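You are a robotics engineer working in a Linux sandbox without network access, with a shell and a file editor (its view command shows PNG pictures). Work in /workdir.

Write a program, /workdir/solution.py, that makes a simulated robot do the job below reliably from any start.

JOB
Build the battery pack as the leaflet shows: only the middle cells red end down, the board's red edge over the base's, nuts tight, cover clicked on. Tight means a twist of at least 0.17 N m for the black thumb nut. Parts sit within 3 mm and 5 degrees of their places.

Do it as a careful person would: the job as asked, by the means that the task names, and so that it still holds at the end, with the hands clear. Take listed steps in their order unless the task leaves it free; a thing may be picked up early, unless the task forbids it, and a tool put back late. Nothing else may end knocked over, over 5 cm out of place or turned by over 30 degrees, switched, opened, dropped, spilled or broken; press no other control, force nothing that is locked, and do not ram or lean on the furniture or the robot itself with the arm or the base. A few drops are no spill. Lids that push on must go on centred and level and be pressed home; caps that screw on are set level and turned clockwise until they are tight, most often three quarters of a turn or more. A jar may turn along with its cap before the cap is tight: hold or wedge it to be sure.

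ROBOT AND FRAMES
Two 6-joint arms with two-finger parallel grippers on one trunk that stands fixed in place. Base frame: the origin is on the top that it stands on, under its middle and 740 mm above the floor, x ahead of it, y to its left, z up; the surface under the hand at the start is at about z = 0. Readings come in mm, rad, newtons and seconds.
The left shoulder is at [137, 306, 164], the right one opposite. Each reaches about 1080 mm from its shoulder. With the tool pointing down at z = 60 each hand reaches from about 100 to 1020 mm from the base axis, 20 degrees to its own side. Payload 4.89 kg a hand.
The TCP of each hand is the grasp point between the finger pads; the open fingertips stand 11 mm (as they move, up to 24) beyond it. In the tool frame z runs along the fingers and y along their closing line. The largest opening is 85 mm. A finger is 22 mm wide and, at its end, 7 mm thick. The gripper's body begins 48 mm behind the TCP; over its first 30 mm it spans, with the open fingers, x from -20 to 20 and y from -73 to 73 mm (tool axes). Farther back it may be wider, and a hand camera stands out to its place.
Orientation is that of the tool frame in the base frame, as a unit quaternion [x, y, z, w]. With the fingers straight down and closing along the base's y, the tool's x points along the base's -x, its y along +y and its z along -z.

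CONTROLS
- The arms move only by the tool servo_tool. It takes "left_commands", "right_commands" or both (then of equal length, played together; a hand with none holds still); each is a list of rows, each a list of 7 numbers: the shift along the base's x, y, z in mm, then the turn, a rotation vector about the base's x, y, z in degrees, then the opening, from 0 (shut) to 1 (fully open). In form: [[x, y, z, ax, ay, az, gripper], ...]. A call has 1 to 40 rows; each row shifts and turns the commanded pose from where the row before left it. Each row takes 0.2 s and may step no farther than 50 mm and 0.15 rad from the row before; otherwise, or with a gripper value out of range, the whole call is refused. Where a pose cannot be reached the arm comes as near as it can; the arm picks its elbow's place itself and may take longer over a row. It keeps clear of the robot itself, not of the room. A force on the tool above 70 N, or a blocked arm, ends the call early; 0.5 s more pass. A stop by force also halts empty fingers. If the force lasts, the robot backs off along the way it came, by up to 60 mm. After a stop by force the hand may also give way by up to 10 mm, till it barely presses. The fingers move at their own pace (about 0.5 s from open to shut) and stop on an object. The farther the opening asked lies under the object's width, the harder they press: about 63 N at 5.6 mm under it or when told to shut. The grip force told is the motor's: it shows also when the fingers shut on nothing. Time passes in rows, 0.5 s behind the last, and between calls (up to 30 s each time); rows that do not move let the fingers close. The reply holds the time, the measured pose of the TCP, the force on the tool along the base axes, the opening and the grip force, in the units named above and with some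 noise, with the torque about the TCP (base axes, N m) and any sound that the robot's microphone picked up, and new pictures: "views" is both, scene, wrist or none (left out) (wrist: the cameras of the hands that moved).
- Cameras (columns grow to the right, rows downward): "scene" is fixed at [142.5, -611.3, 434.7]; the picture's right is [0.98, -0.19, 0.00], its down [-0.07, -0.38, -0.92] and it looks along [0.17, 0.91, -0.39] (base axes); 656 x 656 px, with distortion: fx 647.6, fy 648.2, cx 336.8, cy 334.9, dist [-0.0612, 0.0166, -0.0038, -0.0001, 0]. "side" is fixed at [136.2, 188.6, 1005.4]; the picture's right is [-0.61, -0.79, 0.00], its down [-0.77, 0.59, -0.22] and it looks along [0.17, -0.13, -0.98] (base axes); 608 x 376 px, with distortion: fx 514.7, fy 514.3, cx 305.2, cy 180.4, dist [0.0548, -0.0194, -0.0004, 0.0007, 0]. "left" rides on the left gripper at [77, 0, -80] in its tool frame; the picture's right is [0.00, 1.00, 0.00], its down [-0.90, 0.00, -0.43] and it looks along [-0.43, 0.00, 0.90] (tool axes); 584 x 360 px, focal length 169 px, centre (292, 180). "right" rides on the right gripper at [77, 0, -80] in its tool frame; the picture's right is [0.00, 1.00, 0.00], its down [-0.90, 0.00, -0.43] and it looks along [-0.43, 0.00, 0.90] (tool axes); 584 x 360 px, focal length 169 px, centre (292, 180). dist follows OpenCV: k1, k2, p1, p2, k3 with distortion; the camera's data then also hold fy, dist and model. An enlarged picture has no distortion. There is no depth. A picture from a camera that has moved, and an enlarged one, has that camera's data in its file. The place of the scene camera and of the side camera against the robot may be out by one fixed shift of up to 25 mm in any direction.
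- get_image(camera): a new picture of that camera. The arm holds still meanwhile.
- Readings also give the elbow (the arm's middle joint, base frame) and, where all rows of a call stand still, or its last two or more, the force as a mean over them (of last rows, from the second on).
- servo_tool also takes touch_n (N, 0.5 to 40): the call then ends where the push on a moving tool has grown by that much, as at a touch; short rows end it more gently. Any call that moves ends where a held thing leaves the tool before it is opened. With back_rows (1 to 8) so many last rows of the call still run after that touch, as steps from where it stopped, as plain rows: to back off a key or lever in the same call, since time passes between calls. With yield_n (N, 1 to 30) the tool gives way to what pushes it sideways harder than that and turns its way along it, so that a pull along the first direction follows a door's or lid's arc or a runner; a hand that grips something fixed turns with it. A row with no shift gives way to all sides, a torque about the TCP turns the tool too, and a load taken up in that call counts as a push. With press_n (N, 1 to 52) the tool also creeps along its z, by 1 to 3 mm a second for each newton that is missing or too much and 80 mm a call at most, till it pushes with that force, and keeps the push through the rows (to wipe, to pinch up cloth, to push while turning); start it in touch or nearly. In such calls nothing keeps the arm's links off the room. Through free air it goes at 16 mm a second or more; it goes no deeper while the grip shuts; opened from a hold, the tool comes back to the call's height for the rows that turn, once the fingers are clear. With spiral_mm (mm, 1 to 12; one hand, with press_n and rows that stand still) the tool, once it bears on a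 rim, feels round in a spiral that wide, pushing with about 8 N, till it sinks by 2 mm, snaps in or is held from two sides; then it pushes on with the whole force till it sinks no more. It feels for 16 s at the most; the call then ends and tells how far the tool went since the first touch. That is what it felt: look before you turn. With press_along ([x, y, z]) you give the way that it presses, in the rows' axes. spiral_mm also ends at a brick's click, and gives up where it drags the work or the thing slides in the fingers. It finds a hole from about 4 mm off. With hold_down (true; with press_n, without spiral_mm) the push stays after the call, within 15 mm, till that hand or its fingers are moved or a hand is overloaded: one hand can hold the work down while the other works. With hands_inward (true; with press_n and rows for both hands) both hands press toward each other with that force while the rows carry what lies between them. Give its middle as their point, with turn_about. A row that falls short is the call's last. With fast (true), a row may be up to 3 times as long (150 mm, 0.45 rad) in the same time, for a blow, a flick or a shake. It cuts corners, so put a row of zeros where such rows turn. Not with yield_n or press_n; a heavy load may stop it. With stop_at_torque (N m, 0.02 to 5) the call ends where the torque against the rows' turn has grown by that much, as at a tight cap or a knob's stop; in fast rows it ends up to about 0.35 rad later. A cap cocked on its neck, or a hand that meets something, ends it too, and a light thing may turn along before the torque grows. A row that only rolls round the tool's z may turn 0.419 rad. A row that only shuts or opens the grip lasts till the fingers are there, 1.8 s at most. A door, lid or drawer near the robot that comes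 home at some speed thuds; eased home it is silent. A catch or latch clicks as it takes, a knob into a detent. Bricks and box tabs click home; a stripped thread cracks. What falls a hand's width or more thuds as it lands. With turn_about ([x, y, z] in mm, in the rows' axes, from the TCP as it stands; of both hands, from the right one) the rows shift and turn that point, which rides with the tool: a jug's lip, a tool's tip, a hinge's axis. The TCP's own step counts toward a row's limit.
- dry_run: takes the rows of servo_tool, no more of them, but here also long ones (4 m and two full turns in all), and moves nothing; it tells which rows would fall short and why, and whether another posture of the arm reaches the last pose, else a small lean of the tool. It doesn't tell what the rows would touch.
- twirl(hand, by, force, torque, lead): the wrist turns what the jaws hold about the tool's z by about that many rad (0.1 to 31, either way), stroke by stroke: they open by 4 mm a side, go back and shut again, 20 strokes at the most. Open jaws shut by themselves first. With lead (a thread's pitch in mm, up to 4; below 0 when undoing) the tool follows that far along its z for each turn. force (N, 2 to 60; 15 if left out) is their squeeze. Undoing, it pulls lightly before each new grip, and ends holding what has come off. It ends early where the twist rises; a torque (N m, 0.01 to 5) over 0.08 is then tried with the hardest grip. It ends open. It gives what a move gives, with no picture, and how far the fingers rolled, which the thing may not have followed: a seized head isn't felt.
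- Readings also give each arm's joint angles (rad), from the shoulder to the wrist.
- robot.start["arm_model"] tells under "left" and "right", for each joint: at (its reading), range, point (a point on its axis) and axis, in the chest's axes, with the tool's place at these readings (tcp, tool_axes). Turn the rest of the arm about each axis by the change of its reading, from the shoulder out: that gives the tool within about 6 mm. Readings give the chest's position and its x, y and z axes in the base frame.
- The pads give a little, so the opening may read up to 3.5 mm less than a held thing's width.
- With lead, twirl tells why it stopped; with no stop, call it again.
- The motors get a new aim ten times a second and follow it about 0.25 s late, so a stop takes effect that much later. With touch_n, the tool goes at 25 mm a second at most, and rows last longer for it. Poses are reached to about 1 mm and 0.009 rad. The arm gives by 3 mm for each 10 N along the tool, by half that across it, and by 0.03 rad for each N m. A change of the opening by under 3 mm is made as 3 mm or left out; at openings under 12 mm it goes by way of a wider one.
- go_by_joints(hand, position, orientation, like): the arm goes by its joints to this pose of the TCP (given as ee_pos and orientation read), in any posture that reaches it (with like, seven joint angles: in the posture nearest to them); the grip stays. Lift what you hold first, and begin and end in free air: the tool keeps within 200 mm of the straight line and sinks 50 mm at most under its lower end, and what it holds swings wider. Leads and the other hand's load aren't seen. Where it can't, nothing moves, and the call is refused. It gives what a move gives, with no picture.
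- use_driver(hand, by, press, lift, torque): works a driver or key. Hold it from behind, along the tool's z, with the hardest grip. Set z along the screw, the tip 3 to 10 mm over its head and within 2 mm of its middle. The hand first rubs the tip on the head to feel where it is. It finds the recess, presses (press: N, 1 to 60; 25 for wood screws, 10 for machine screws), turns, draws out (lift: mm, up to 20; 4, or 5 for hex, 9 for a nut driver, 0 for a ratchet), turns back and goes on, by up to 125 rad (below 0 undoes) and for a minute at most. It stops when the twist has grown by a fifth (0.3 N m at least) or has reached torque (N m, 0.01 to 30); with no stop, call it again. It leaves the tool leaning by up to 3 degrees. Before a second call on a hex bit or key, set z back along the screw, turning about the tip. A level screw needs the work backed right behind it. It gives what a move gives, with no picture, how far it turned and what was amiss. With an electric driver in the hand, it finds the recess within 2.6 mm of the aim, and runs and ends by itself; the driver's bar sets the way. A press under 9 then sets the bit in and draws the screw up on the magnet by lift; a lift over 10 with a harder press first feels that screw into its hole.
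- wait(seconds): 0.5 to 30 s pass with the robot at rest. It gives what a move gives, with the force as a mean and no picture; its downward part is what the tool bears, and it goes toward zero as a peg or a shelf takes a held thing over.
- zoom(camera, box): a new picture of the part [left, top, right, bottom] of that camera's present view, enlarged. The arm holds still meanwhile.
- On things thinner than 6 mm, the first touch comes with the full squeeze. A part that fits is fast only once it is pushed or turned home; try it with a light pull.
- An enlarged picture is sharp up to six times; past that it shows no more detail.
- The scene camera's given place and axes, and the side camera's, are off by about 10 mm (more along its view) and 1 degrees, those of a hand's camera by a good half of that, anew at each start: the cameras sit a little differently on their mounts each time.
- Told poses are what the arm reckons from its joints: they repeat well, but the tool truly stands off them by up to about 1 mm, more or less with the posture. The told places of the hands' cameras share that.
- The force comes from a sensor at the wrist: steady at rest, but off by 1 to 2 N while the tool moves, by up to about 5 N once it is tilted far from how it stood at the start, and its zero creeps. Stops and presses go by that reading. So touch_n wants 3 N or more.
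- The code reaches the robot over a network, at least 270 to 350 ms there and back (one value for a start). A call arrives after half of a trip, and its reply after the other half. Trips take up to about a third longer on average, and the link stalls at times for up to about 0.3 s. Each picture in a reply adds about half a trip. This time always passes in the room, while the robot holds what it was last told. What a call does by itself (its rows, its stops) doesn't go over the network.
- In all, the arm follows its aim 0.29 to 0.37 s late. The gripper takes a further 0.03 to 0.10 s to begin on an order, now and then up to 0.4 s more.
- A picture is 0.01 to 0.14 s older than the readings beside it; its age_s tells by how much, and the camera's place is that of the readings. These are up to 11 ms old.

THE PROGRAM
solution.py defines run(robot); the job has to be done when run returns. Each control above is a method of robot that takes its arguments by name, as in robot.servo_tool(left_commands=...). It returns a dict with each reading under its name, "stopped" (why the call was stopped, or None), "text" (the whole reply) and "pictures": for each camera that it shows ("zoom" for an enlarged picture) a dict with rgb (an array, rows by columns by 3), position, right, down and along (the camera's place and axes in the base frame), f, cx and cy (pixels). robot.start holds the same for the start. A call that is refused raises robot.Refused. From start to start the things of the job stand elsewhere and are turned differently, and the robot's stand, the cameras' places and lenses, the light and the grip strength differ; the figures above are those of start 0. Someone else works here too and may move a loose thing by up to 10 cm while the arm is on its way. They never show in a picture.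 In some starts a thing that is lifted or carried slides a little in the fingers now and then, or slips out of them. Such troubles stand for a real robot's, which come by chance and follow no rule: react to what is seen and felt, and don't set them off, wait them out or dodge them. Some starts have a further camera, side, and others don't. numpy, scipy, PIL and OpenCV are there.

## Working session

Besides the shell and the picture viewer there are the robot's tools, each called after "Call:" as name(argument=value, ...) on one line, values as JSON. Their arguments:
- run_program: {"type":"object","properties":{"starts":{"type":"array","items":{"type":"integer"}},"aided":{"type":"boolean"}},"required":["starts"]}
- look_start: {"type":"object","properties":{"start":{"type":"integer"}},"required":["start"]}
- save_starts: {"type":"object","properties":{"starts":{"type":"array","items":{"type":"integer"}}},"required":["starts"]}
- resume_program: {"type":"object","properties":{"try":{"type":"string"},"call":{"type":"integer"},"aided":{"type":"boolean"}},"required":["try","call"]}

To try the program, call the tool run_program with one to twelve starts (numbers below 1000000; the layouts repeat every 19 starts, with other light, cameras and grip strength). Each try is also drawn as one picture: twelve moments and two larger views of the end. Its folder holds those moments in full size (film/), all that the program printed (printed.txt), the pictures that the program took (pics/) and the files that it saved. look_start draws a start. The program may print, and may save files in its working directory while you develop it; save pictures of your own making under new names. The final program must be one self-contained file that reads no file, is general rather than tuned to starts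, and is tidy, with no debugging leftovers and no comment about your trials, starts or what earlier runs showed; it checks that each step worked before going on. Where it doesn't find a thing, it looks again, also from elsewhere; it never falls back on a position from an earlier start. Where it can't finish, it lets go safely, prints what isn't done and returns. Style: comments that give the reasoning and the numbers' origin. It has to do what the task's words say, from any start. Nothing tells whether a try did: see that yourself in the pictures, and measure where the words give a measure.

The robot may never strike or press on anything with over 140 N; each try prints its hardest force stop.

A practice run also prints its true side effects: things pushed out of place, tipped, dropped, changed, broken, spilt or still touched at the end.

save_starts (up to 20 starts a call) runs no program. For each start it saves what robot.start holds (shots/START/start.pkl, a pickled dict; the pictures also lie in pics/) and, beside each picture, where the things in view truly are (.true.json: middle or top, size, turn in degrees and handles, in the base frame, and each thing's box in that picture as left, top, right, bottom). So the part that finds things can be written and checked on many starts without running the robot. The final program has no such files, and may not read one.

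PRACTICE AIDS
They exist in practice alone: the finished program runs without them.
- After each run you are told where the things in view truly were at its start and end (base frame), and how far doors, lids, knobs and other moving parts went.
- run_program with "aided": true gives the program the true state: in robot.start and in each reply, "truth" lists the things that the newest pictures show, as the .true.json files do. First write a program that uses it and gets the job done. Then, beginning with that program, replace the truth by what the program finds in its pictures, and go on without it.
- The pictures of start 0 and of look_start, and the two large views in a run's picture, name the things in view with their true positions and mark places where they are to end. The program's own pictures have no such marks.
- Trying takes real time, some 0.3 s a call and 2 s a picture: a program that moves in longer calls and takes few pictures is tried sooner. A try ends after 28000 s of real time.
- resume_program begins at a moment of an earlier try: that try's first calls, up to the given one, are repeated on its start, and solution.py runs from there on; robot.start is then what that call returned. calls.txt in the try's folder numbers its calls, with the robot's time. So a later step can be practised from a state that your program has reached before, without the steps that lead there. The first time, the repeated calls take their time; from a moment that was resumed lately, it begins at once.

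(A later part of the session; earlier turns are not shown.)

View /workdir/t.png

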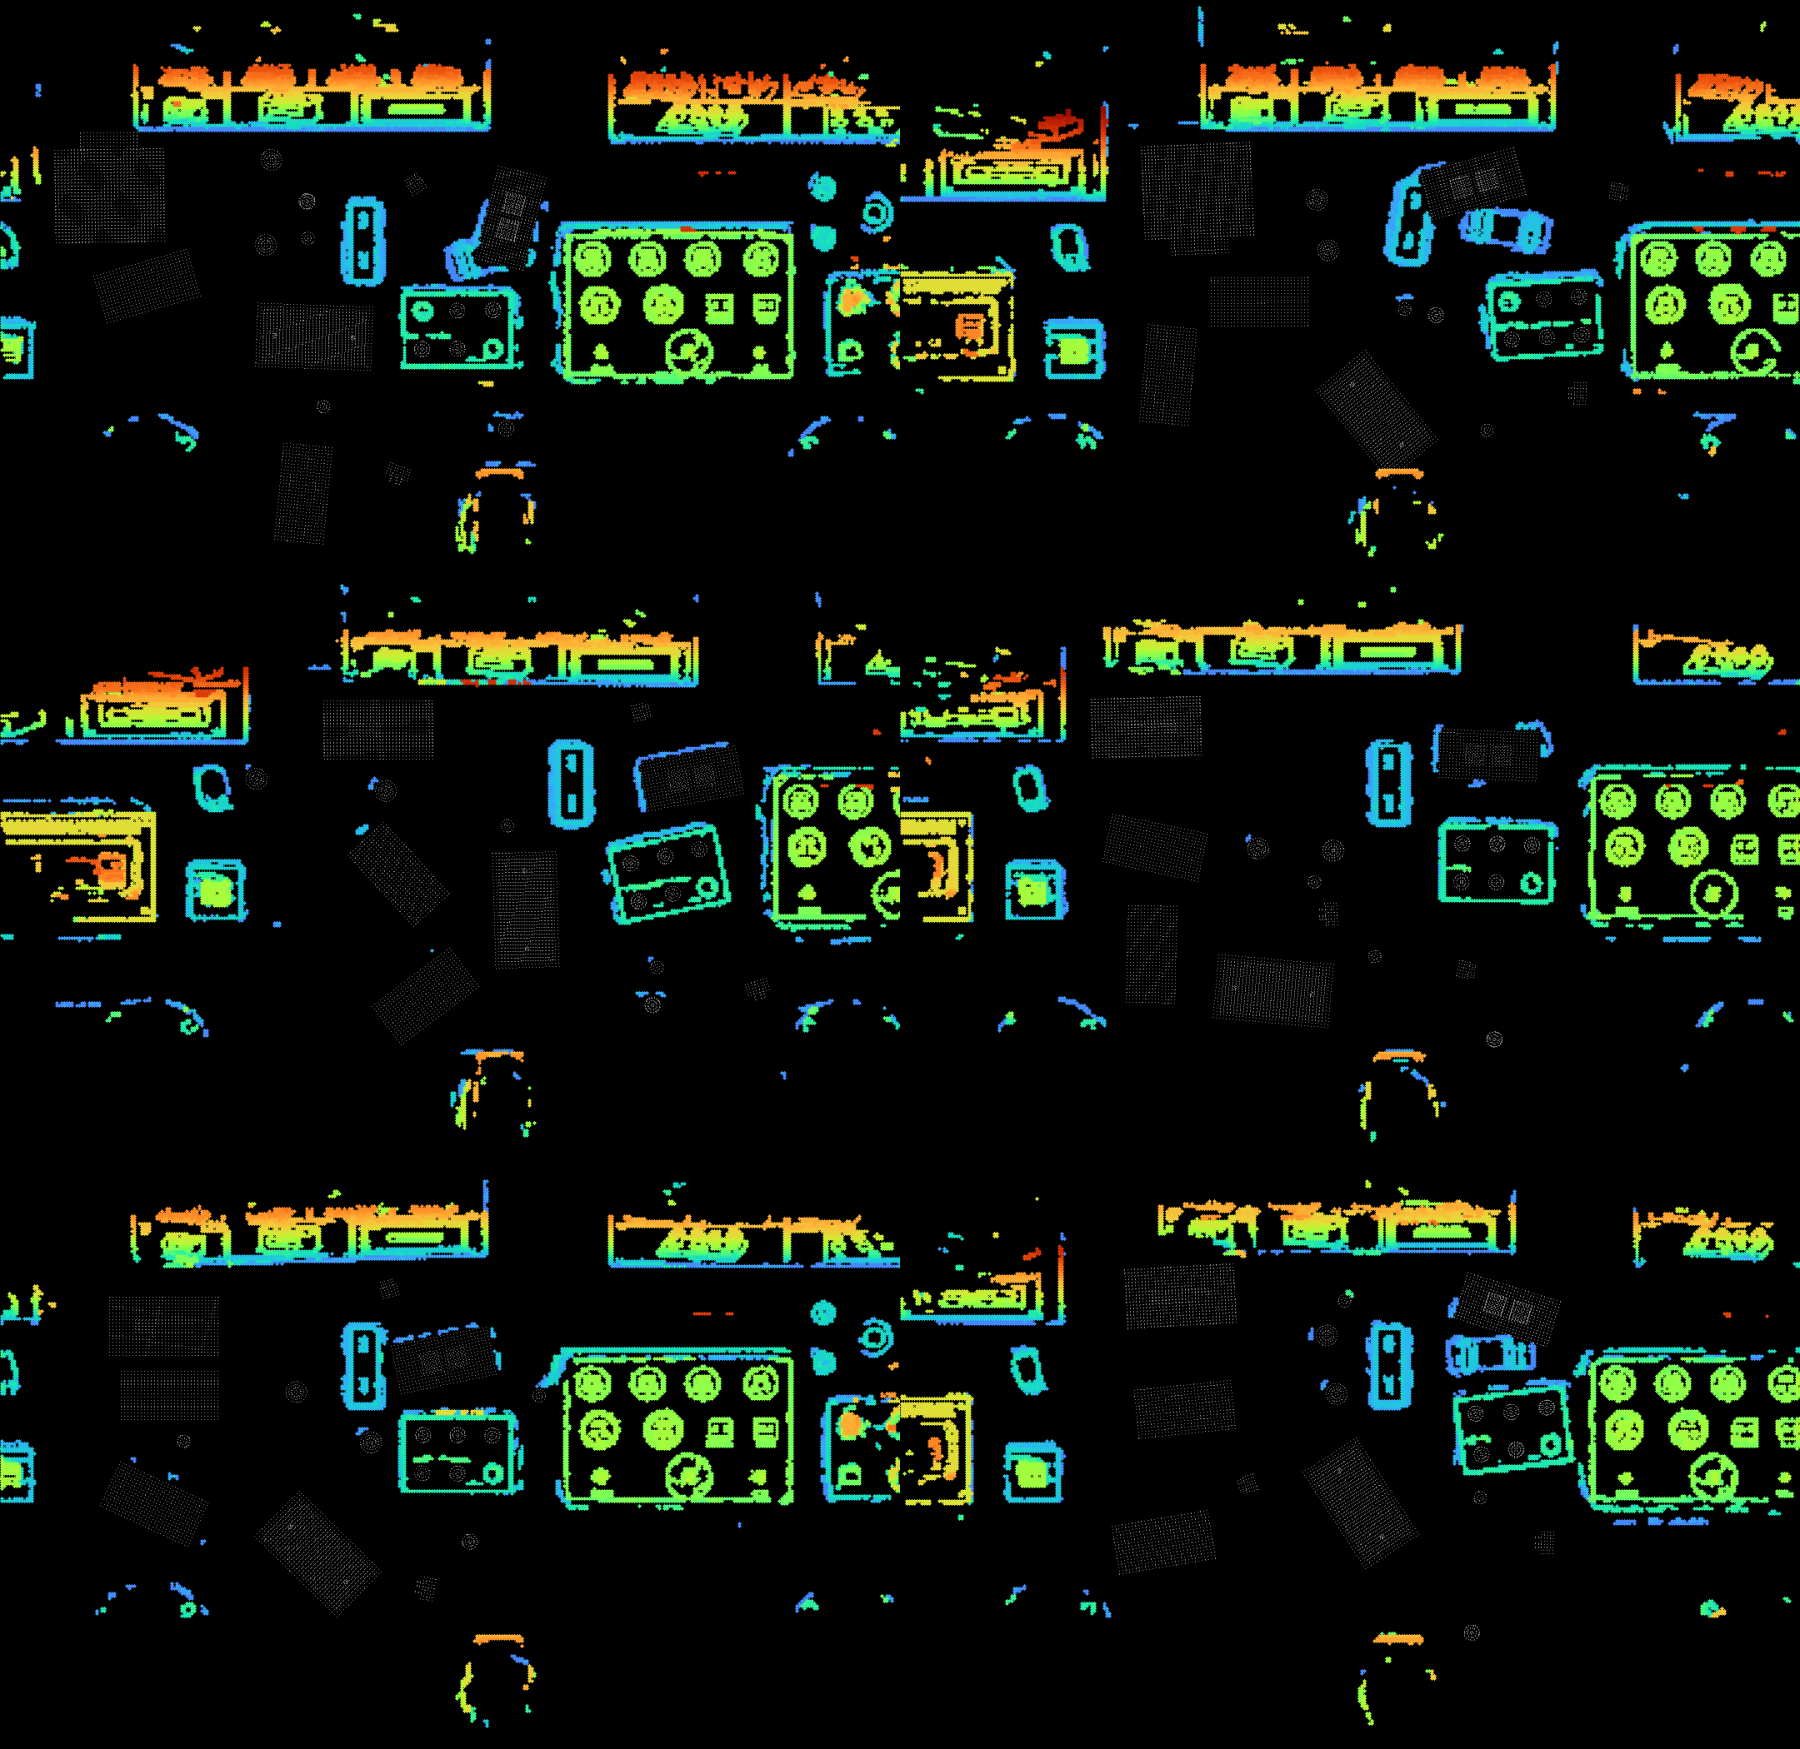

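```bash
cd /workdir && ls && wc -l src/* exp/* && cat src/a_core.py src/b_arm.py
```

```text
build.py
cal008.pkl
cal009.pkl
col.pkl
dev.py
exp
fing.py
fing2.py
mos.py
ov.py
ov_scene.png
ov_side.png
pics
relief_proto.py
runs
shots
solution.py
src
start0
t.png
t1.py
t2.png
t2.py
t3.py
   91 src/a_core.py
  147 src/b_arm.py
   86 src/c_pic.py
  192 src/d_shape.py
   48 src/d_zhand.py
  182 src/e_fit.py
  156 src/f_parts.py
  222 src/g_find.py
   18 exp/collect.py
   38 exp/common.py
   33 exp/multical.py
 1213 total
"""Builds the battery pack of the leaflet with two arms and their hand cameras.

All lengths are in mm, angles in rad unless they go through radians(), forces in N.
A pose is a 4 x 4 matrix. Sizes of parts and of the gripper were measured in enlarged
pictures from several sides.
"""
import itertools
from functools import cached_property
from math import atan2, ceil, cos, pi, radians, sin

import cv2
import numpy as np
from numpy.linalg import inv, norm
from scipy import ndimage
from scipy.linalg import block_diag
from scipy.optimize import least_squares
from scipy.spatial import KDTree
from scipy.spatial.transform import Rotation

X, Y, Z = np.eye(3)


class Trouble(Exception):
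    """A step did not go as planned; the caller looks again and retries."""


# ---------------------------------------------------------------------------------------
# Poses
# ---------------------------------------------------------------------------------------

def shift(x=0.0, y=0.0, z=0.0):
    T = np.eye(4)
    T[:3, 3] = x, y, z
    return T


def turn(rotvec):
    T = np.eye(4)
    T[:3, :3] = cv2.Rodrigues(np.array(rotvec, float))[0]
    return T


def frame(x_axis, y_axis, z_axis, origin):
    T = np.eye(4)
    T[:3] = np.column_stack([x_axis, y_axis, z_axis, origin])
    return T


def small_move(v):
    """The pose change for six numbers: a shift, then a rotation vector."""
    return shift(*v[:3]) @ turn(v[3:])


def rotvec_of(T):
    return Rotation.from_matrix(T[:3, :3]).as_rotvec()


def apply(T, points):
    """Many points moved by one pose, or one point by many."""
    return np.asarray(points) @ np.swapaxes(T[..., :3, :3], -1, -2) + T[..., :3, 3]


def placed(T, point):
    """T's orientation at another point."""
    return shift(*(np.asarray(point) - T[:3, 3])) @ T


def unit(v):
    return v / np.maximum(norm(v, axis=-1, keepdims=True), 1e-9)


def swing(a, b):
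    """The shortest rotation that takes direction a to direction b."""
    axis = np.cross(a, b)
    return turn(unit(axis) * atan2(norm(axis), np.dot(a, b)))


def yaw_of(T):
    return atan2(T[1, 0], T[0, 0])


def apart(A, B):
    """Distance and angle between two poses."""
    return norm(A[:3, 3] - B[:3, 3]), norm(rotvec_of(inv(A) @ B))


def pointing_down(point, yaw=0.0):
    """Tool pose with the fingers down; at yaw 0 the camera is on the robot's side."""
    return shift(*point) @ turn(Z * yaw) @ turn(Y * pi)


# ---------------------------------------------------------------------------------------
# Arms
# ---------------------------------------------------------------------------------------

JOINTS = [0, 1, 3, 4, 5, 6]      # the third of the seven readings is no real joint
FULL_OPENING = 85.0
ROW_MM, ROW_RAD = 42.0, 0.13     # a little under the 50 mm and 0.15 rad that a row may step


def between(A, B, share, roll):
    """A pose on the straight way from A to B that rolls by `roll` about the tool's z."""
    lean = rotvec_of(swing(A[:3, 2], B[:3, 2]))
    point = A[:3, 3] + share * (B[:3, 3] - A[:3, 3])
    return placed(turn(lean * share) @ A @ turn(Z * roll * share), point)


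def roll_between(A, B):
    return yaw_of(inv(swing(A[:3, 2], B[:3, 2]) @ A) @ B)


class Arm:
    """One arm: its kinematics, its last readings and its plain moves."""

    def __init__(self, robot, side):
        self.robot, self.side = robot, side
        self.sign = 1 if side == "left" else -1
        start = robot.start
        model = start["arm_model"][side]
        chest = frame(*start["chest axes"], start["chest position"])
        self.q_model = np.array(model["at"])[JOINTS]
        self.limits = np.array(model["range"])[JOINTS]
        self.points = apply(chest, np.array(model["point"])[JOINTS])
        self.axes = unit(np.array(model["axis"])[JOINTS] @ chest[:3, :3].T)
        self.tool_model = chest @ frame(*model["tool_axes"], model["tcp"])
        self.read(start)
        self.aim = self.pose                 # the commanded pose, which the rows step from
        self.opening = FULL_OPENING          # the commanded opening
        self.told_mount = inv(self.pose) @ told_pose(start["pictures"][side])
        self.focal = start["pictures"][side]["f"]
        self.camera_error = np.eye(4)        # true camera pose in the told camera's frame

    def read(self, reply):
        side = self.side
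        rotation = Rotation.from_quat(reply[side + "_orientation"]).as_matrix()
        self.pose = frame(*rotation.T, reply[side + "_ee_pos"])
        self.q = np.array(reply[side + "_joint angles"])[JOINTS]
        self.width = reply[side + "_grip_width"]
        self.force = np.array(reply[side + "_wrist_force"])
        self.moment = np.array(reply[side + "_moment"])
        self.stopped, self.text = reply["stopped"], reply["text"]

    def forward(self, q):
        """Tool pose, joint points and joint axes at the joint angles q."""
        T, points, axes = np.eye(4), [], []
        for point, axis, angle in zip(self.points, self.axes, q - self.q_model):
            points.append(apply(T, point))
            axes.append(T[:3, :3] @ axis)
            step = turn(axis * angle)
            step[:3, 3] = point - step[:3, :3] @ point
            T = T @ step
        return T @ self.tool_model, np.array(points), np.array(axes)

    def inverse(self, T, q):
        """Joint angles for T in the posture of the nearby angles q, or None."""
        for _ in range(12):
            now, points, axes = self.forward(q)
            miss = T[:3, 3] - now[:3, 3]
            twist = cv2.Rodrigues(T[:3, :3] @ now[:3, :3].T)[0].ravel()
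            if norm(miss) < 1 and norm(twist) < 0.005:
                margin = np.minimum(q - self.limits[:, 0], self.limits[:, 1] - q)
                # Near a straight elbow or wrist the joints would race.
                bent = q[2] > 0.3 and abs(sin(q[4])) > 0.25
                return q if margin.min() > 0.05 and bent else None
            jacobian = np.vstack([np.cross(axes, now[:3, 3] - points).T, axes.T])
            step = np.linalg.lstsq(jacobian, np.r_[miss, twist], rcond=None)[0]
            q = q + step * min(1.0, 0.5 / np.abs(step).max())
        return None

    def line(self, A, q, B):
        """Poses and joint angles along the straight way from A to B, or None.

        The wrist cannot go round and round, so the roll may have to go the long way."""
        short = roll_between(A, B)
        lean = norm(rotvec_of(swing(A[:3, 2], B[:3, 2])))
        for roll in sorted((short, short - 2 * pi, short + 2 * pi), key=abs):
            count = max(1, ceil(apart(A, B)[0] / 80), ceil((abs(roll) + lean) / 0.5))
            way, angles = [], q
            for i in range(1, count + 1):
                T = between(A, B, i / count, roll)
                angles = self.inverse(T, angles)
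                if angles is None:
                    break
                way.append((T, angles))
            else:
                return way
        return None

    def rows(self, poses, row_mm, row_rad):
        """Rows for servo_tool that lead from the commanded pose through the poses."""
        rows, last = [], self.aim
        for T in poses:
            move, rotvec = T[:3, 3] - last[:3, 3], rotvec_of(T @ inv(last))
            count = max(1, ceil(norm(move) / row_mm), ceil(norm(rotvec) / row_rad))
            row = [*(move / count), *np.degrees(rotvec / count), self.opening / FULL_OPENING]
            rows += [[float(v) for v in row]] * count
            last = T
        return rows

    def still_row(self):
        return [0.0] * 6 + [self.opening / FULL_OPENING]

    def send(self, rows, **options):
        reply = self.robot.servo_tool(**{self.side + "_commands": rows}, views="none", **options)
        self.read(reply)
        for row in rows:
            self.aim = placed(turn(np.radians(row[3:6])) @ self.aim, self.aim[:3, 3] + row[:3])
        distance, angle = apart(self.aim, self.pose)
        if self.stopped or distance > 6 or angle > 0.05:
            self.aim = self.pose
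        return reply

    def follow(self, poses, row_mm=ROW_MM, **options):
        """Goes through the poses; tells whether it got to the last one unstopped."""
        rows = self.rows(poses, row_mm, ROW_RAD)
        if not options:
            rows += [self.still_row()] * 2      # the arm lags by a third of a second
        for first in range(0, len(rows), 40):
            self.send(rows[first:first + 40], **options)
            if self.stopped:
                return False
        distance, angle = apart(self.pose, poses[-1])
        return distance < 6 and angle < 0.05

    def grip(self, opening):
        self.opening = float(np.clip(opening, 0, FULL_OPENING))
        self.send([self.still_row()])

    def clear_of_robot(self, poses):
        """Asks the robot whether this way keeps clear of its own body and other arm."""
        rows = self.rows(poses, 1e4, 1.5)
        try:
            reply = self.robot.dry_run(**{self.side + "_commands": rows})
        except self.robot.Refused:
            return False
        return "fall short" not in reply["text"]
```

```bash
cd /workdir && cat src/c_pic.py src/d_shape.py src/d_zhand.py
```

```text
# ---------------------------------------------------------------------------------------
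# Pictures
# ---------------------------------------------------------------------------------------

PICTURE_SIZE = np.array([584, 360])
# The parts' paints: hue and its tolerance in degrees, and the least saturation, on a plane
# of logarithmic colour ratios that shadows hardly change. The bench's wood and mats stay
# under these saturations.
PAINTS = {"red": (6, 16, 0.42), "orange": (29, 12, 0.62), "yellow": (55, 11, 0.52), "green": (140, 19, 0.24),
          "teal": (169, 17, 0.25), "blue": (-137, 27, 0.34), "purple": (-70, 25, 0.27)}


def ramp(value, middle, width):
    """Goes from 0 to 1 as the value passes the middle."""
    return np.clip(0.5 + (value - middle) / width, 0, 1)


def told_pose(picture):
    T = frame(picture["right"], picture["down"], picture["along"], picture["position"])
    T[:3, :3] = Rotation.from_matrix(T[:3, :3]).as_matrix()
    return T


class Picture:
    """A picture of a hand camera, with the camera's pose and the tool's at that moment."""

    def __init__(self, arm, data):
        self.arm, self.rgb = arm, np.asarray(data["rgb"])
        self.smooth = cv2.GaussianBlur(self.rgb.astype(np.float32), (0, 0), 0.8)
        # The told centre counts from the first pixel's corner, arrays from its middle.
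        self.f, self.centre = data["f"], np.array([data["cx"], data["cy"]]) - 0.5
        self.told = told_pose(data)
        self.tool = self.told @ inv(arm.told_mount)
        self.likenesses = {}
        self.fingers = [solid.moved(self.tool) for solid in [*finger_solids(arm.width), PALM]]

    @property
    def camera(self):
        return self.told @ self.arm.camera_error

    @cached_property
    def faintest_edge(self):
        """The least slope, in grey levels a pixel, that stands out from this picture's grain."""
        slopes = norm(self.smooth[::4, 2::4] - self.smooth[::4, :-2:4], axis=2) / 2
        return float(np.clip(3 * np.percentile(slopes, 30), 1.0, 2.5))

    @cached_property
    def lines(self):
        """Where the picture has edges: their strength (0 to 1) times the cosine and sine of
        twice their direction. Clutter of all directions then averages to nothing."""
        level = np.log(self.smooth + 25)
        gx, gy = (cv2.Sobel(level, -1, *order, scale=1 / 8) for order in ((1, 0), (0, 1)))
        xx, xy, yy = (gx * gx).sum(axis=2), (gx * gy).sum(axis=2), (gy * gy).sum(axis=2)
        return cv2.GaussianBlur(np.dstack([xx - yy, 2 * xy]) / (xx + yy + 0.05 ** 2)[..., None], (0, 0), 0.8)

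    def likeness(self, colour):
        """For each pixel, from 0 to 1, how well it agrees with a named colour."""
        if colour not in self.likenesses:
            self.likenesses[colour] = np.uint8(255 * self.judge(colour))      # bytes, to save memory
        return self.likenesses[colour] * np.float32(1 / 255)

    def judge(self, colour):
        red, green, blue = np.log(self.smooth + 10).transpose(2, 0, 1)
        chroma = (2 * red - green - blue) / 6 ** 0.5 + 1j * (green - blue) / 2 ** 0.5
        if colour in PAINTS:
            hue, tolerance, saturation = PAINTS[colour]
            off = abs(np.angle(chroma * np.exp(-1j * radians(hue)), deg=True))
            return ramp(abs(chroma), saturation, 0.12) * ramp(-off, -tolerance, 10)
        grey = ramp(-abs(chroma), -0.22, 0.12)
        if colour == "grey":
            return grey
        # Exposure differs, so white and black are judged against the picture's median.
        light = (red + green + blue) / 3
        light = (light - np.median(light[::4, ::4])) * (1 if colour == "white" else -1)
        return grey * ramp(light, 0.25, 0.5)

    def from_plane(self, z, corner, step):
        """The homography from the cells (row along x, column along y) of a level grid."""
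        lens = np.array([[self.f, 0, self.centre[0]], [0, self.f, self.centre[1]], [0, 0, 1]])
        return lens @ inv(self.camera)[:3] @ [[0, step, corner[0]], [step, 0, corner[1]], [0, 0, z], [0, 0, 1]]

    def project(self, points):
        local = apply(inv(self.camera), points)
        return self.f * local[..., :2] / np.maximum(local[..., 2:], 1e-3) + self.centre


# ---------------------------------------------------------------------------------------
# Shapes: solids, the edges that they show, and spots of known colour
# ---------------------------------------------------------------------------------------

def spread(low, high, step):
    count = max(1, ceil((high - low) / step))
    return low + (np.arange(count) + 0.5) * (high - low) / count


class Solid:
    """A box, or a cylinder about its z, given by its middle's pose and half its size."""

    def __init__(self, T, half, is_round=False, slack=0.15):
        self.T, self.half, self.is_round = T, np.array(half, float), is_round
        self.slack = slack      # edges and marks that lie this deep in it still show

    def moved(self, T):
        return Solid(T @ self.T, self.half, self.is_round, self.slack)

    def distance(self, points):
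        """Distance of points from the surface, below zero inside."""
        local = (points - self.T[:3, 3]) @ self.T[:3, :3]
        if self.is_round:
            over = np.c_[norm(local[:, :2], axis=1), abs(local[:, 2])] - self.half[1:]
        else:
            over = abs(local) - self.half
        return norm(np.maximum(over, 0), axis=1) + np.minimum(over.max(axis=1), 0)

    def hides(self, points, eye):
        """Which points lie behind the solid, or in it, as seen from the eye."""
        half = np.maximum(self.half - self.slack, 0.05)
        start = (points - self.T[:3, 3]) @ self.T[:3, :3]
        ray = (eye - points) @ self.T[:3, :3]
        ray[abs(ray) < 1e-9] = 1e-9
        a, b = (-half - start) / ray, (half - start) / ray
        enter, leave = np.minimum(a, b), np.maximum(a, b)
        if self.is_round:
            square = (ray[:, :2] ** 2).sum(axis=1)
            nearest = -(start[:, :2] * ray[:, :2]).sum(axis=1) / square
            miss = start[:, :2] + nearest[:, None] * ray[:, :2]
            chord = (half[0] ** 2 - (miss ** 2).sum(axis=1)) / square
            chord = np.sign(chord) * np.sqrt(abs(chord))
            enter[:, :2], leave[:, :2] = (nearest - chord)[:, None], (nearest + chord)[:, None]
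        return np.maximum(enter.max(axis=1), 0) < np.minimum(leave.min(axis=1), 1)

    def skin(self, step):
        """Points on the surface, its edges included, about a step apart."""
        lines = [np.linspace(-h, h, ceil(2 * h / step) + 1) for h in self.half]
        grid = np.array(np.meshgrid(*lines)).reshape(3, -1).T
        grid = grid[(abs(abs(grid) - self.half) < 1e-6).any(axis=1)]
        if self.is_round:
            grid[:, :2] = unit(grid[:, :2]) * abs(grid[:, :2]).max(axis=1, keepdims=True)
        return apply(self.T, grid)


def block(x, y, z, slack=0.15):
    """A box from its three ranges."""
    ranges = np.sort([x, y, z], axis=1)
    return Solid(shift(*ranges.mean(axis=1)), np.ptp(ranges, axis=1) / 2, False, slack)


def rod(radius, z, x=0.0, y=0.0):
    return Solid(shift(x, y, np.mean(z)), [radius, radius, abs(z[1] - z[0]) / 2], True)


class Shape:
    """What a part looks like. `step` is the distance between the samples of its edges."""

    def __init__(self, step=3.0, is_round=False):
        self.step, self.is_round, self.solids = step, is_round, []
        # An edge sample: point, tangent and the normals of the two faces that meet there.
        self.edges, self.roundings = np.zeros((0, 4, 3)), np.zeros(0)
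        # A sample of a cylinder's side: point on the axis and the axis.
        self.sides, self.radii = np.zeros((0, 2, 3)), np.zeros(0)
        # A spot: point and normal.
        self.spots, self.colours = np.zeros((0, 2, 3)), np.zeros(0, "U8")

    def add_edges(self, points, tangents, first, second, rounding=0.0):
        rows = np.stack(np.broadcast_arrays(points, tangents, first, second), axis=1)
        self.edges = np.r_[self.edges, rows]
        self.roundings = np.r_[self.roundings, np.full(len(rows), rounding)]

    def add_spots(self, points, normals, colour):
        if colour:
            rows = np.stack(np.broadcast_arrays(points, normals), axis=1)
            self.spots = np.r_[self.spots, rows]
            self.colours = np.r_[self.colours, [colour] * len(rows)]

    def uncolour(self, solid, margin=0.7):
        """Drops the spots that something new covers."""
        keep = solid.distance(self.spots[:, 0]) > margin
        self.spots, self.colours = self.spots[keep], self.colours[keep]

    def add_face_spots(self, middle, half, normal, colour):
        inner = np.maximum(half - 0.5, 0)
        lines = [spread(-h, h, 2 * self.step) for h in inner]
        self.add_spots(middle + np.array(np.meshgrid(*lines)).reshape(3, -1).T, normal, colour)

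    def line(self, a, b, facing):
        a, b = np.array([a, b], float)
        self.add_edges(a + spread(0, 1, self.step / norm(b - a))[:, None] * (b - a), unit(b - a), facing, facing)

    def box(self, x, y, z, colour, rounding=0.0, slack=0.15):
        solid = block(x, y, z, slack + 0.35 * rounding)
        middle, half, axes = solid.T[:3, 3], solid.half, np.eye(3)
        self.uncolour(solid)
        self.solids.append(solid)
        for i, j, k in ((0, 1, 2), (1, 2, 0), (2, 0, 1)):
            along = spread(rounding - half[i], half[i] - rounding, self.step)[:, None] * axes[i]
            for first, second in itertools.product((axes[j], -axes[j]), (axes[k], -axes[k])):
                corner = middle + (first + second) * (half - rounding)
                self.add_edges(corner + along, axes[i], first, second, rounding)
            for normal in (axes[i], -axes[i]):
                self.add_face_spots(middle + normal * half, (half - rounding) * (1 - axes[i]), normal, colour)
        return self

    def circle(self, radius, step):
        angles = spread(0, 2 * pi, min(step / radius, 0.6))
        return np.c_[np.cos(angles), np.sin(angles), 0 * angles]

    def cylinder(self, radius, z, colour, x=0.0, y=0.0, rims=(-1, 1)):
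        solid = rod(radius, z, x, y)
        self.uncolour(solid)
        self.solids.append(solid)
        outward = self.circle(radius, self.step)
        for end in rims:
            middle = np.array([x, y, z[end > 0]])
            self.add_edges(middle + radius * outward, np.cross(Z, outward), outward, end * Z)
            self.add_spots(middle + 0.75 * radius * outward[::2], end * Z, colour)
        axis = np.array([[[x, y, height], Z] for height in spread(*z, self.step)])
        self.sides = np.r_[self.sides, axis]
        self.radii = np.r_[self.radii, np.full(len(axis), radius)]
        for height in spread(*z, 3 * self.step):
            self.add_spots([x, y, height] + radius * outward[::2], outward[::2], colour)
        return self

    def disc(self, radius, x, y, z, colour, up=1):
        """A round mark or hole on a face that looks up or down."""
        self.uncolour(rod(radius, (z - 1, z + 1), x, y))
        outward = self.circle(radius, self.step)
        self.add_edges([x, y, z] + radius * outward, np.cross(Z, outward), up * Z, up * Z)
        self.add_spots([x, y, z] + 0.5 * radius * outward[::3], up * Z, colour)
        return self

    def patch(self, x, y, z, normal, colour):
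        """A rectangular mark on a face; its range along the normal has no length."""
        solid = block(x, y, z)
        middle, half = solid.T[:3, 3], solid.half
        self.uncolour(solid)
        flat = [axis for axis in np.eye(3) if axis @ normal == 0]
        for along, across in (flat, flat[::-1]):
            steps = spread(-half @ along, half @ along, self.step)[:, None] * along
            for side in (-1, 1):
                self.add_edges(middle + side * across * half + steps, along, normal, normal)
        self.add_face_spots(middle, half, normal, colour)
        return self

    def add(self, other, T):
        """Takes in another shape at the pose T."""
        def moved(rows):
            rows = rows @ T[:3, :3].T
            rows[:, 0] += T[:3, 3]
            return rows
        self.solids += [solid.moved(T) for solid in other.solids]
        self.edges = np.r_[self.edges, moved(other.edges)]
        self.sides = np.r_[self.sides, moved(other.sides)]
        self.spots = np.r_[self.spots, moved(other.spots)]
        self.roundings = np.r_[self.roundings, other.roundings]
        self.radii = np.r_[self.radii, other.radii]
        self.colours = np.r_[self.colours, other.colours]
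        return self

    def outline(self, eye):
        """Points and tangents of the edges that face an eye given in the shape's frame."""
        points, tangents, first, second = self.edges.transpose(1, 0, 2)
        view = unit(eye - points)
        a, b = (first * view).sum(axis=1), (second * view).sum(axis=1)
        crease = np.minimum(a, b) > 0
        # A rounded edge shows only as a silhouette, where the view grazes the rounding.
        shows = (np.maximum(a, b) > 0.15) & ~(crease & (self.roundings > 0) & (np.minimum(a, b) > 0.1))
        grazed = unit(first * abs(b)[:, None] + second * abs(a)[:, None])
        points = points + self.roundings[:, None] * grazed
        centres, axes = self.sides.transpose(1, 0, 2)
        toward = eye - centres - axes * ((eye - centres) * axes).sum(axis=1, keepdims=True)
        near = self.radii / np.maximum(norm(toward, axis=1), 1e-6)
        outside = near < 0.6
        ahead = unit(toward) * (self.radii * near)[:, None]
        aside = np.cross(axes, unit(toward)) * (self.radii * np.sqrt(abs(1 - near ** 2)))[:, None]
        return (np.r_[points[shows], (centres + ahead + aside)[outside], (centres + ahead - aside)[outside]],
                np.r_[tangents[shows], axes[outside], axes[outside]])


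# ---------------------------------------------------------------------------------------
# The gripper, in the tool frame
# ---------------------------------------------------------------------------------------

def fingertip(opening):
    """How far the fingertips stand beyond the TCP. They swing on links of 57 mm, which
    gives the stated 11 mm when open and about 24 mm when nearly shut."""
    return (57.15 ** 2 - (opening / 2 - 5) ** 2) ** 0.5 - 32.5


def link(a, b, half_width, half_thickness):
    """A box between two (y, z) points of the tool frame."""
    a, b = np.r_[0, a], np.r_[0, b]
    along = unit(b - a)
    return Solid(frame(X, np.cross(along, X), along, (a + b) / 2),
                 [half_width, half_thickness, norm(b - a) / 2 + half_thickness])


def finger_solids(opening):
    """The pads, their backing and the links, in the tool frame."""
    tip, inner, solids = fingertip(opening), opening / 2, []
    for s in (-1, 1):
        solids += [block((-11, 11), (s * inner, s * (inner + 7)), (tip - 38, tip)),
                   block((-8, 8), (s * (inner + 7), s * (inner + 13.5)), (tip - 38, tip - 6.5)),
                   link((s * (inner + 8), tip - 45), (s * (inner + 26), tip - 51), 14, 7),
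                   link((s * (inner + 26), tip - 51), (s * (56 + opening / 8), tip - 88 - opening / 7), 14, 8),
                   link((s * (inner + 8), tip - 45), (s * 13, -78), 19, 6.5)]
    return solids


def open_pads():
    """The edges of the fully open pads that the hand's own camera sees, in the tool frame:
    22 mm wide, 37.4 long and 6.7 thick, of which 1.6 are rubber, with corners rounded by 5."""
    shape, facing = Shape(1), unit(X - Z)
    for s in (-1, 1):
        for x, y in ((10.9, 44.07), (10.9, 49.2), (-10.9, 42.5)):
            shape.line((x, s * y, -25.4), (x, s * y, 6), facing)
        shape.line((-6, s * 42.5, 11), (6, s * 42.5, 11), facing)
        shape.line((-10, s * 42.5, -26.4), (10, s * 42.5, -26.4), facing)
        shape.line((10.9, s * 44, -26.4), (10.9, s * 48.5, -26.4), facing)
    return shape


PALM = block((-20, 20), (-40, 40), (-105, -48))
HAND_BODY = [PALM, rod(39, (-200, -98)), block((-57, -28), (-19, 19), (-117, -70)),
             block((66, 103), (-14, 14), (-112, -74)), block((35, 75), (-6, 6), (-124, -92))]
```

```bash
cd /workdir && cat src/e_fit.py
```

```text
# ---------------------------------------------------------------------------------------
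# Fitting a shape to the edges in pictures
# ---------------------------------------------------------------------------------------

def in_sight(picture, points, solids):
    """Which points (base frame) lie in the picture and behind none of the solids."""
    pixels = picture.project(points)
    seen = ((pixels > 2) & (pixels < np.array(picture.rgb.shape[1::-1]) - 3)).all(axis=1)
    eye = picture.camera[:3, 3]
    for solid in [*solids, *picture.fingers]:
        if seen.any():
            seen[seen] = ~solid.hides(points[seen], eye)
    return seen


def sample(image, pixels, border=cv2.BORDER_CONSTANT):
    pixels = np.asarray(pixels, np.float32)
    return cv2.remap(image, pixels[..., 0], pixels[..., 1], cv2.INTER_LINEAR, borderMode=border)


def edges_in_sight(picture, shape, T, others=()):
    """The shape's edge samples that the picture shows: in its own frame, and their directions."""
    eye = picture.camera[:3, 3]
    local, tangents = shape.outline(apply(inv(T), eye))
    points = apply(T, local)
    along = picture.project(apply(T, local + 0.1 * tangents)) - picture.project(points)
    seen = in_sight(picture, points, [*(s.moved(T) for s in shape.solids), *others])
    seen &= norm(along, axis=1) > 0.025 * picture.f / norm(points - eye, axis=1)      # not seen end on
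    return local[seen], unit(along[seen])


def edge_support(picture, shape, T, offsets, others=()):
    """How well the picture's edges follow the shape's, for each of many shifts of T."""
    local, along = edges_in_sight(picture, shape, T, others)
    if len(local) < 8:
        return np.zeros(len(offsets))
    few = slice(None, None, ceil(len(local) / 80))
    ux, uy = along[few].T
    found = sample(picture.lines, picture.project(apply(T, local[few]) + offsets[:, None]))
    return (found * np.c_[uy ** 2 - ux ** 2, -2 * ux * uy]).sum(axis=2).mean(axis=1)


def lattice(*axes):
    return np.array(np.meshgrid(*axes, indexing="ij"), float).reshape(len(axes), -1).T


class EdgeMatch:
    """For each edge sample in sight, the nearest good edge that the picture has there."""

    def __init__(self, picture, shape, T, reach_mm, others=()):
        self.picture = picture
        self.local, along = edges_in_sight(picture, shape, T, others)
        pixels = picture.project(apply(T, self.local))
        self.px_per_mm = picture.f / norm(T[:3, 3] - picture.camera[:3, 3])
        self.across = along[:, ::-1] * [1, -1]
        self.found, self.offsets = np.zeros(len(pixels), bool), np.zeros(len(pixels))
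        if len(pixels):
            self.search(pixels, along, max(2.5, reach_mm * self.px_per_mm))
        self.targets = (pixels * self.across).sum(axis=1) + self.offsets

    def search(self, pixels, along, reach):
        steps = np.arange(-ceil(reach) - 2, ceil(reach) + 2.1, 0.5)
        lines = pixels[:, None] + steps[:, None] * self.across[:, None]
        profile = sum(sample(self.picture.smooth, lines + side * along[:, None], cv2.BORDER_REPLICATE)
                      for side in (-1.5, 0, 1.5)) / 3
        slope = norm(profile[:, 2:] - profile[:, :-2], axis=2)
        before, here, after, steps = slope[:, :-2], slope[:, 1:-1], slope[:, 2:], steps[2:-2]
        peaks = (here >= before) & (here > after) & (here > self.picture.faintest_edge)
        merit = peaks * np.sqrt(here) * np.exp(-(steps / reach) ** 2)
        best = (np.arange(len(pixels)), merit.argmax(axis=1))
        bend = np.minimum(before[best] - 2 * here[best] + after[best], -1e-6)
        self.found = peaks[best]
        self.offsets = np.where(self.found, steps[best[1]] + 0.25 * (before[best] - after[best]) / bend, 0)

    def misses(self, T):
        """Misses in pixels at the pose T, the points, and each miss's gradient by its point."""
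        points, camera = apply(T, self.local), self.picture.camera
        miss = (self.picture.project(points) * self.across).sum(axis=1) - self.targets
        seen = apply(inv(camera), points)
        depth = seen[:, 2:]
        gradient = np.c_[self.across, -(self.across * seen[:, :2] / depth).sum(axis=1)] * self.picture.f / depth
        return miss, points, gradient @ camera[:3, :3].T

    def weights(self, miss, reach_mm):
        scale = max(0.5, 0.3 * reach_mm * self.px_per_mm)
        return self.found / (1 + (miss / scale) ** 2) / scale


def by_twist(points, gradient, origin):
    return np.c_[gradient, np.cross(points - origin, gradient)]


def nudged(T, twist):
    """T shifted and turned about its own origin, along the base's axes."""
    return placed(turn(twist[3:]) @ T, T[:3, 3] + twist[:3])


class Prior:
    """What is known of a pose beforehand: how far it may shift and turn along given axes."""

    def __init__(self, T, shifts, degrees, axes=np.eye(4)):
        self.T = T
        self.matrix = np.kron(np.eye(2), axes[:3, :3].T) / np.r_[shifts, np.radians(degrees)][:, None]

    def miss(self, T):
        return self.matrix @ np.r_[T[:3, 3] - self.T[:3, 3], rotvec_of(T @ inv(self.T))]


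def fit(pictures, shape, prior, reaches=(3, 1.5, 0.8, 0.5), others=(), T=None):
    """The pose at which the shape's edges lie on the pictures', and the share that do."""
    T = prior.T if T is None else T
    for reach in reaches:
        matches = [EdgeMatch(picture, shape, T, reach, others) for picture in pictures]
        for _ in range(3):
            rows, misses, hits = [prior.matrix], [prior.miss(T)], []
            for match in matches:
                miss, points, gradient = match.misses(T)
                weights = match.weights(miss, reach)
                rows.append(by_twist(points, gradient, T[:3, 3]) * weights[:, None])
                misses.append(miss * weights)
                hits.extend(match.found & (abs(miss) < max(0.9, 0.25 * match.px_per_mm)))
            if shape.is_round:      # its spin about its axis can't be seen, and must not drift
                rows.append([[0, 0, 0, *(1e4 * T[:3, 2])]])
                misses.append([0])
            rows = np.vstack(rows)
            T = nudged(T, -np.linalg.solve(rows.T @ rows, rows.T @ np.concatenate(misses)))
    return T, np.sum(hits) / max(len(hits), 12)


def shaken_fit(pictures, shape, prior, reaches, shake, count, others=(), T=None):
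    """Where edges run close together a fit can settle on a wrong one, so this one starts
    anew from shaken poses till nearly all edges are met."""
    T, share = fit(pictures, shape, prior, reaches, others, T)
    for twist in np.random.default_rng(0).normal(size=(count, 6)) * shake:
        if share > 0.96:
            break
        other, other_share = fit(pictures, shape, prior, reaches, others, nudged(T, twist))
        if other_share > share:
            T, share = other, other_share
    return T, share


def zoom_on(arm, points, margin=6):
    """An enlarged picture in which the points (base frame) fill the frame."""
    camera = arm.pose @ arm.told_mount @ arm.camera_error
    local = apply(inv(camera), points)
    pixels = arm.focal * local[:, :2] / np.maximum(local[:, 2:], 1) + PICTURE_SIZE / 2
    low, high = (np.clip(p, 0, PICTURE_SIZE) for p in (pixels.min(axis=0) - margin, pixels.max(axis=0) + margin))
    # Past six times the picture shows no more detail.
    size = np.ceil(PICTURE_SIZE * np.clip(((high - low) / PICTURE_SIZE).max(), 1 / 6, 1))
    corner = np.clip(np.round((low + high - size) / 2), 0, PICTURE_SIZE - size)
    return zoom(arm, [*corner, *(corner + size)])


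def zoom(arm, box):
    reply = arm.robot.zoom(camera=arm.side, box=[int(v) for v in box])
    return Picture(arm, reply["pictures"]["zoom"])


def calibrate(arm):
    """Finds how the camera truly sits on the hand, from where it sees the open pads.

    Its told place is off by some 6 mm and 0.6 degrees along each axis, far more than the
    parts' play. Returns the share of the pads' edges that were met."""
    pads, steps = open_pads(), np.arange(-24, 24.1, 1.5)
    arm.camera_error = np.eye(4)
    wide = zoom(arm, [0, 0, *PICTURE_SIZE])
    wide.fingers = []
    offsets = lattice(steps, steps, steps)
    support = np.concatenate([edge_support(wide, pads, wide.tool, some) for some in np.array_split(offsets, 4)])
    T = shift(*offsets[support.argmax()]) @ wide.tool
    prior = Prior(wide.tool, [6] * 3, [0.6] * 3)
    T, _ = fit([wide], pads, Prior(wide.tool, [6] * 3, [0.05] * 3), (1.5, 1), T=T)
    points = pads.edges[:, 0]
    close = [zoom_on(arm, apply(T, points[s * points[:, 1] > 0])) for s in (-1, 1)]
    for picture in close:
        picture.fingers, picture.told = [], wide.told      # the camera rides with the pads
    T, share = shaken_fit(close, pads, prior, (0.8, 0.5, 0.3, 0.3), [0.6] * 3 + [0.015] * 3, 60, T=T)
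    arm.camera_error = inv(wide.told) @ wide.tool @ inv(T) @ wide.told
    return share
```

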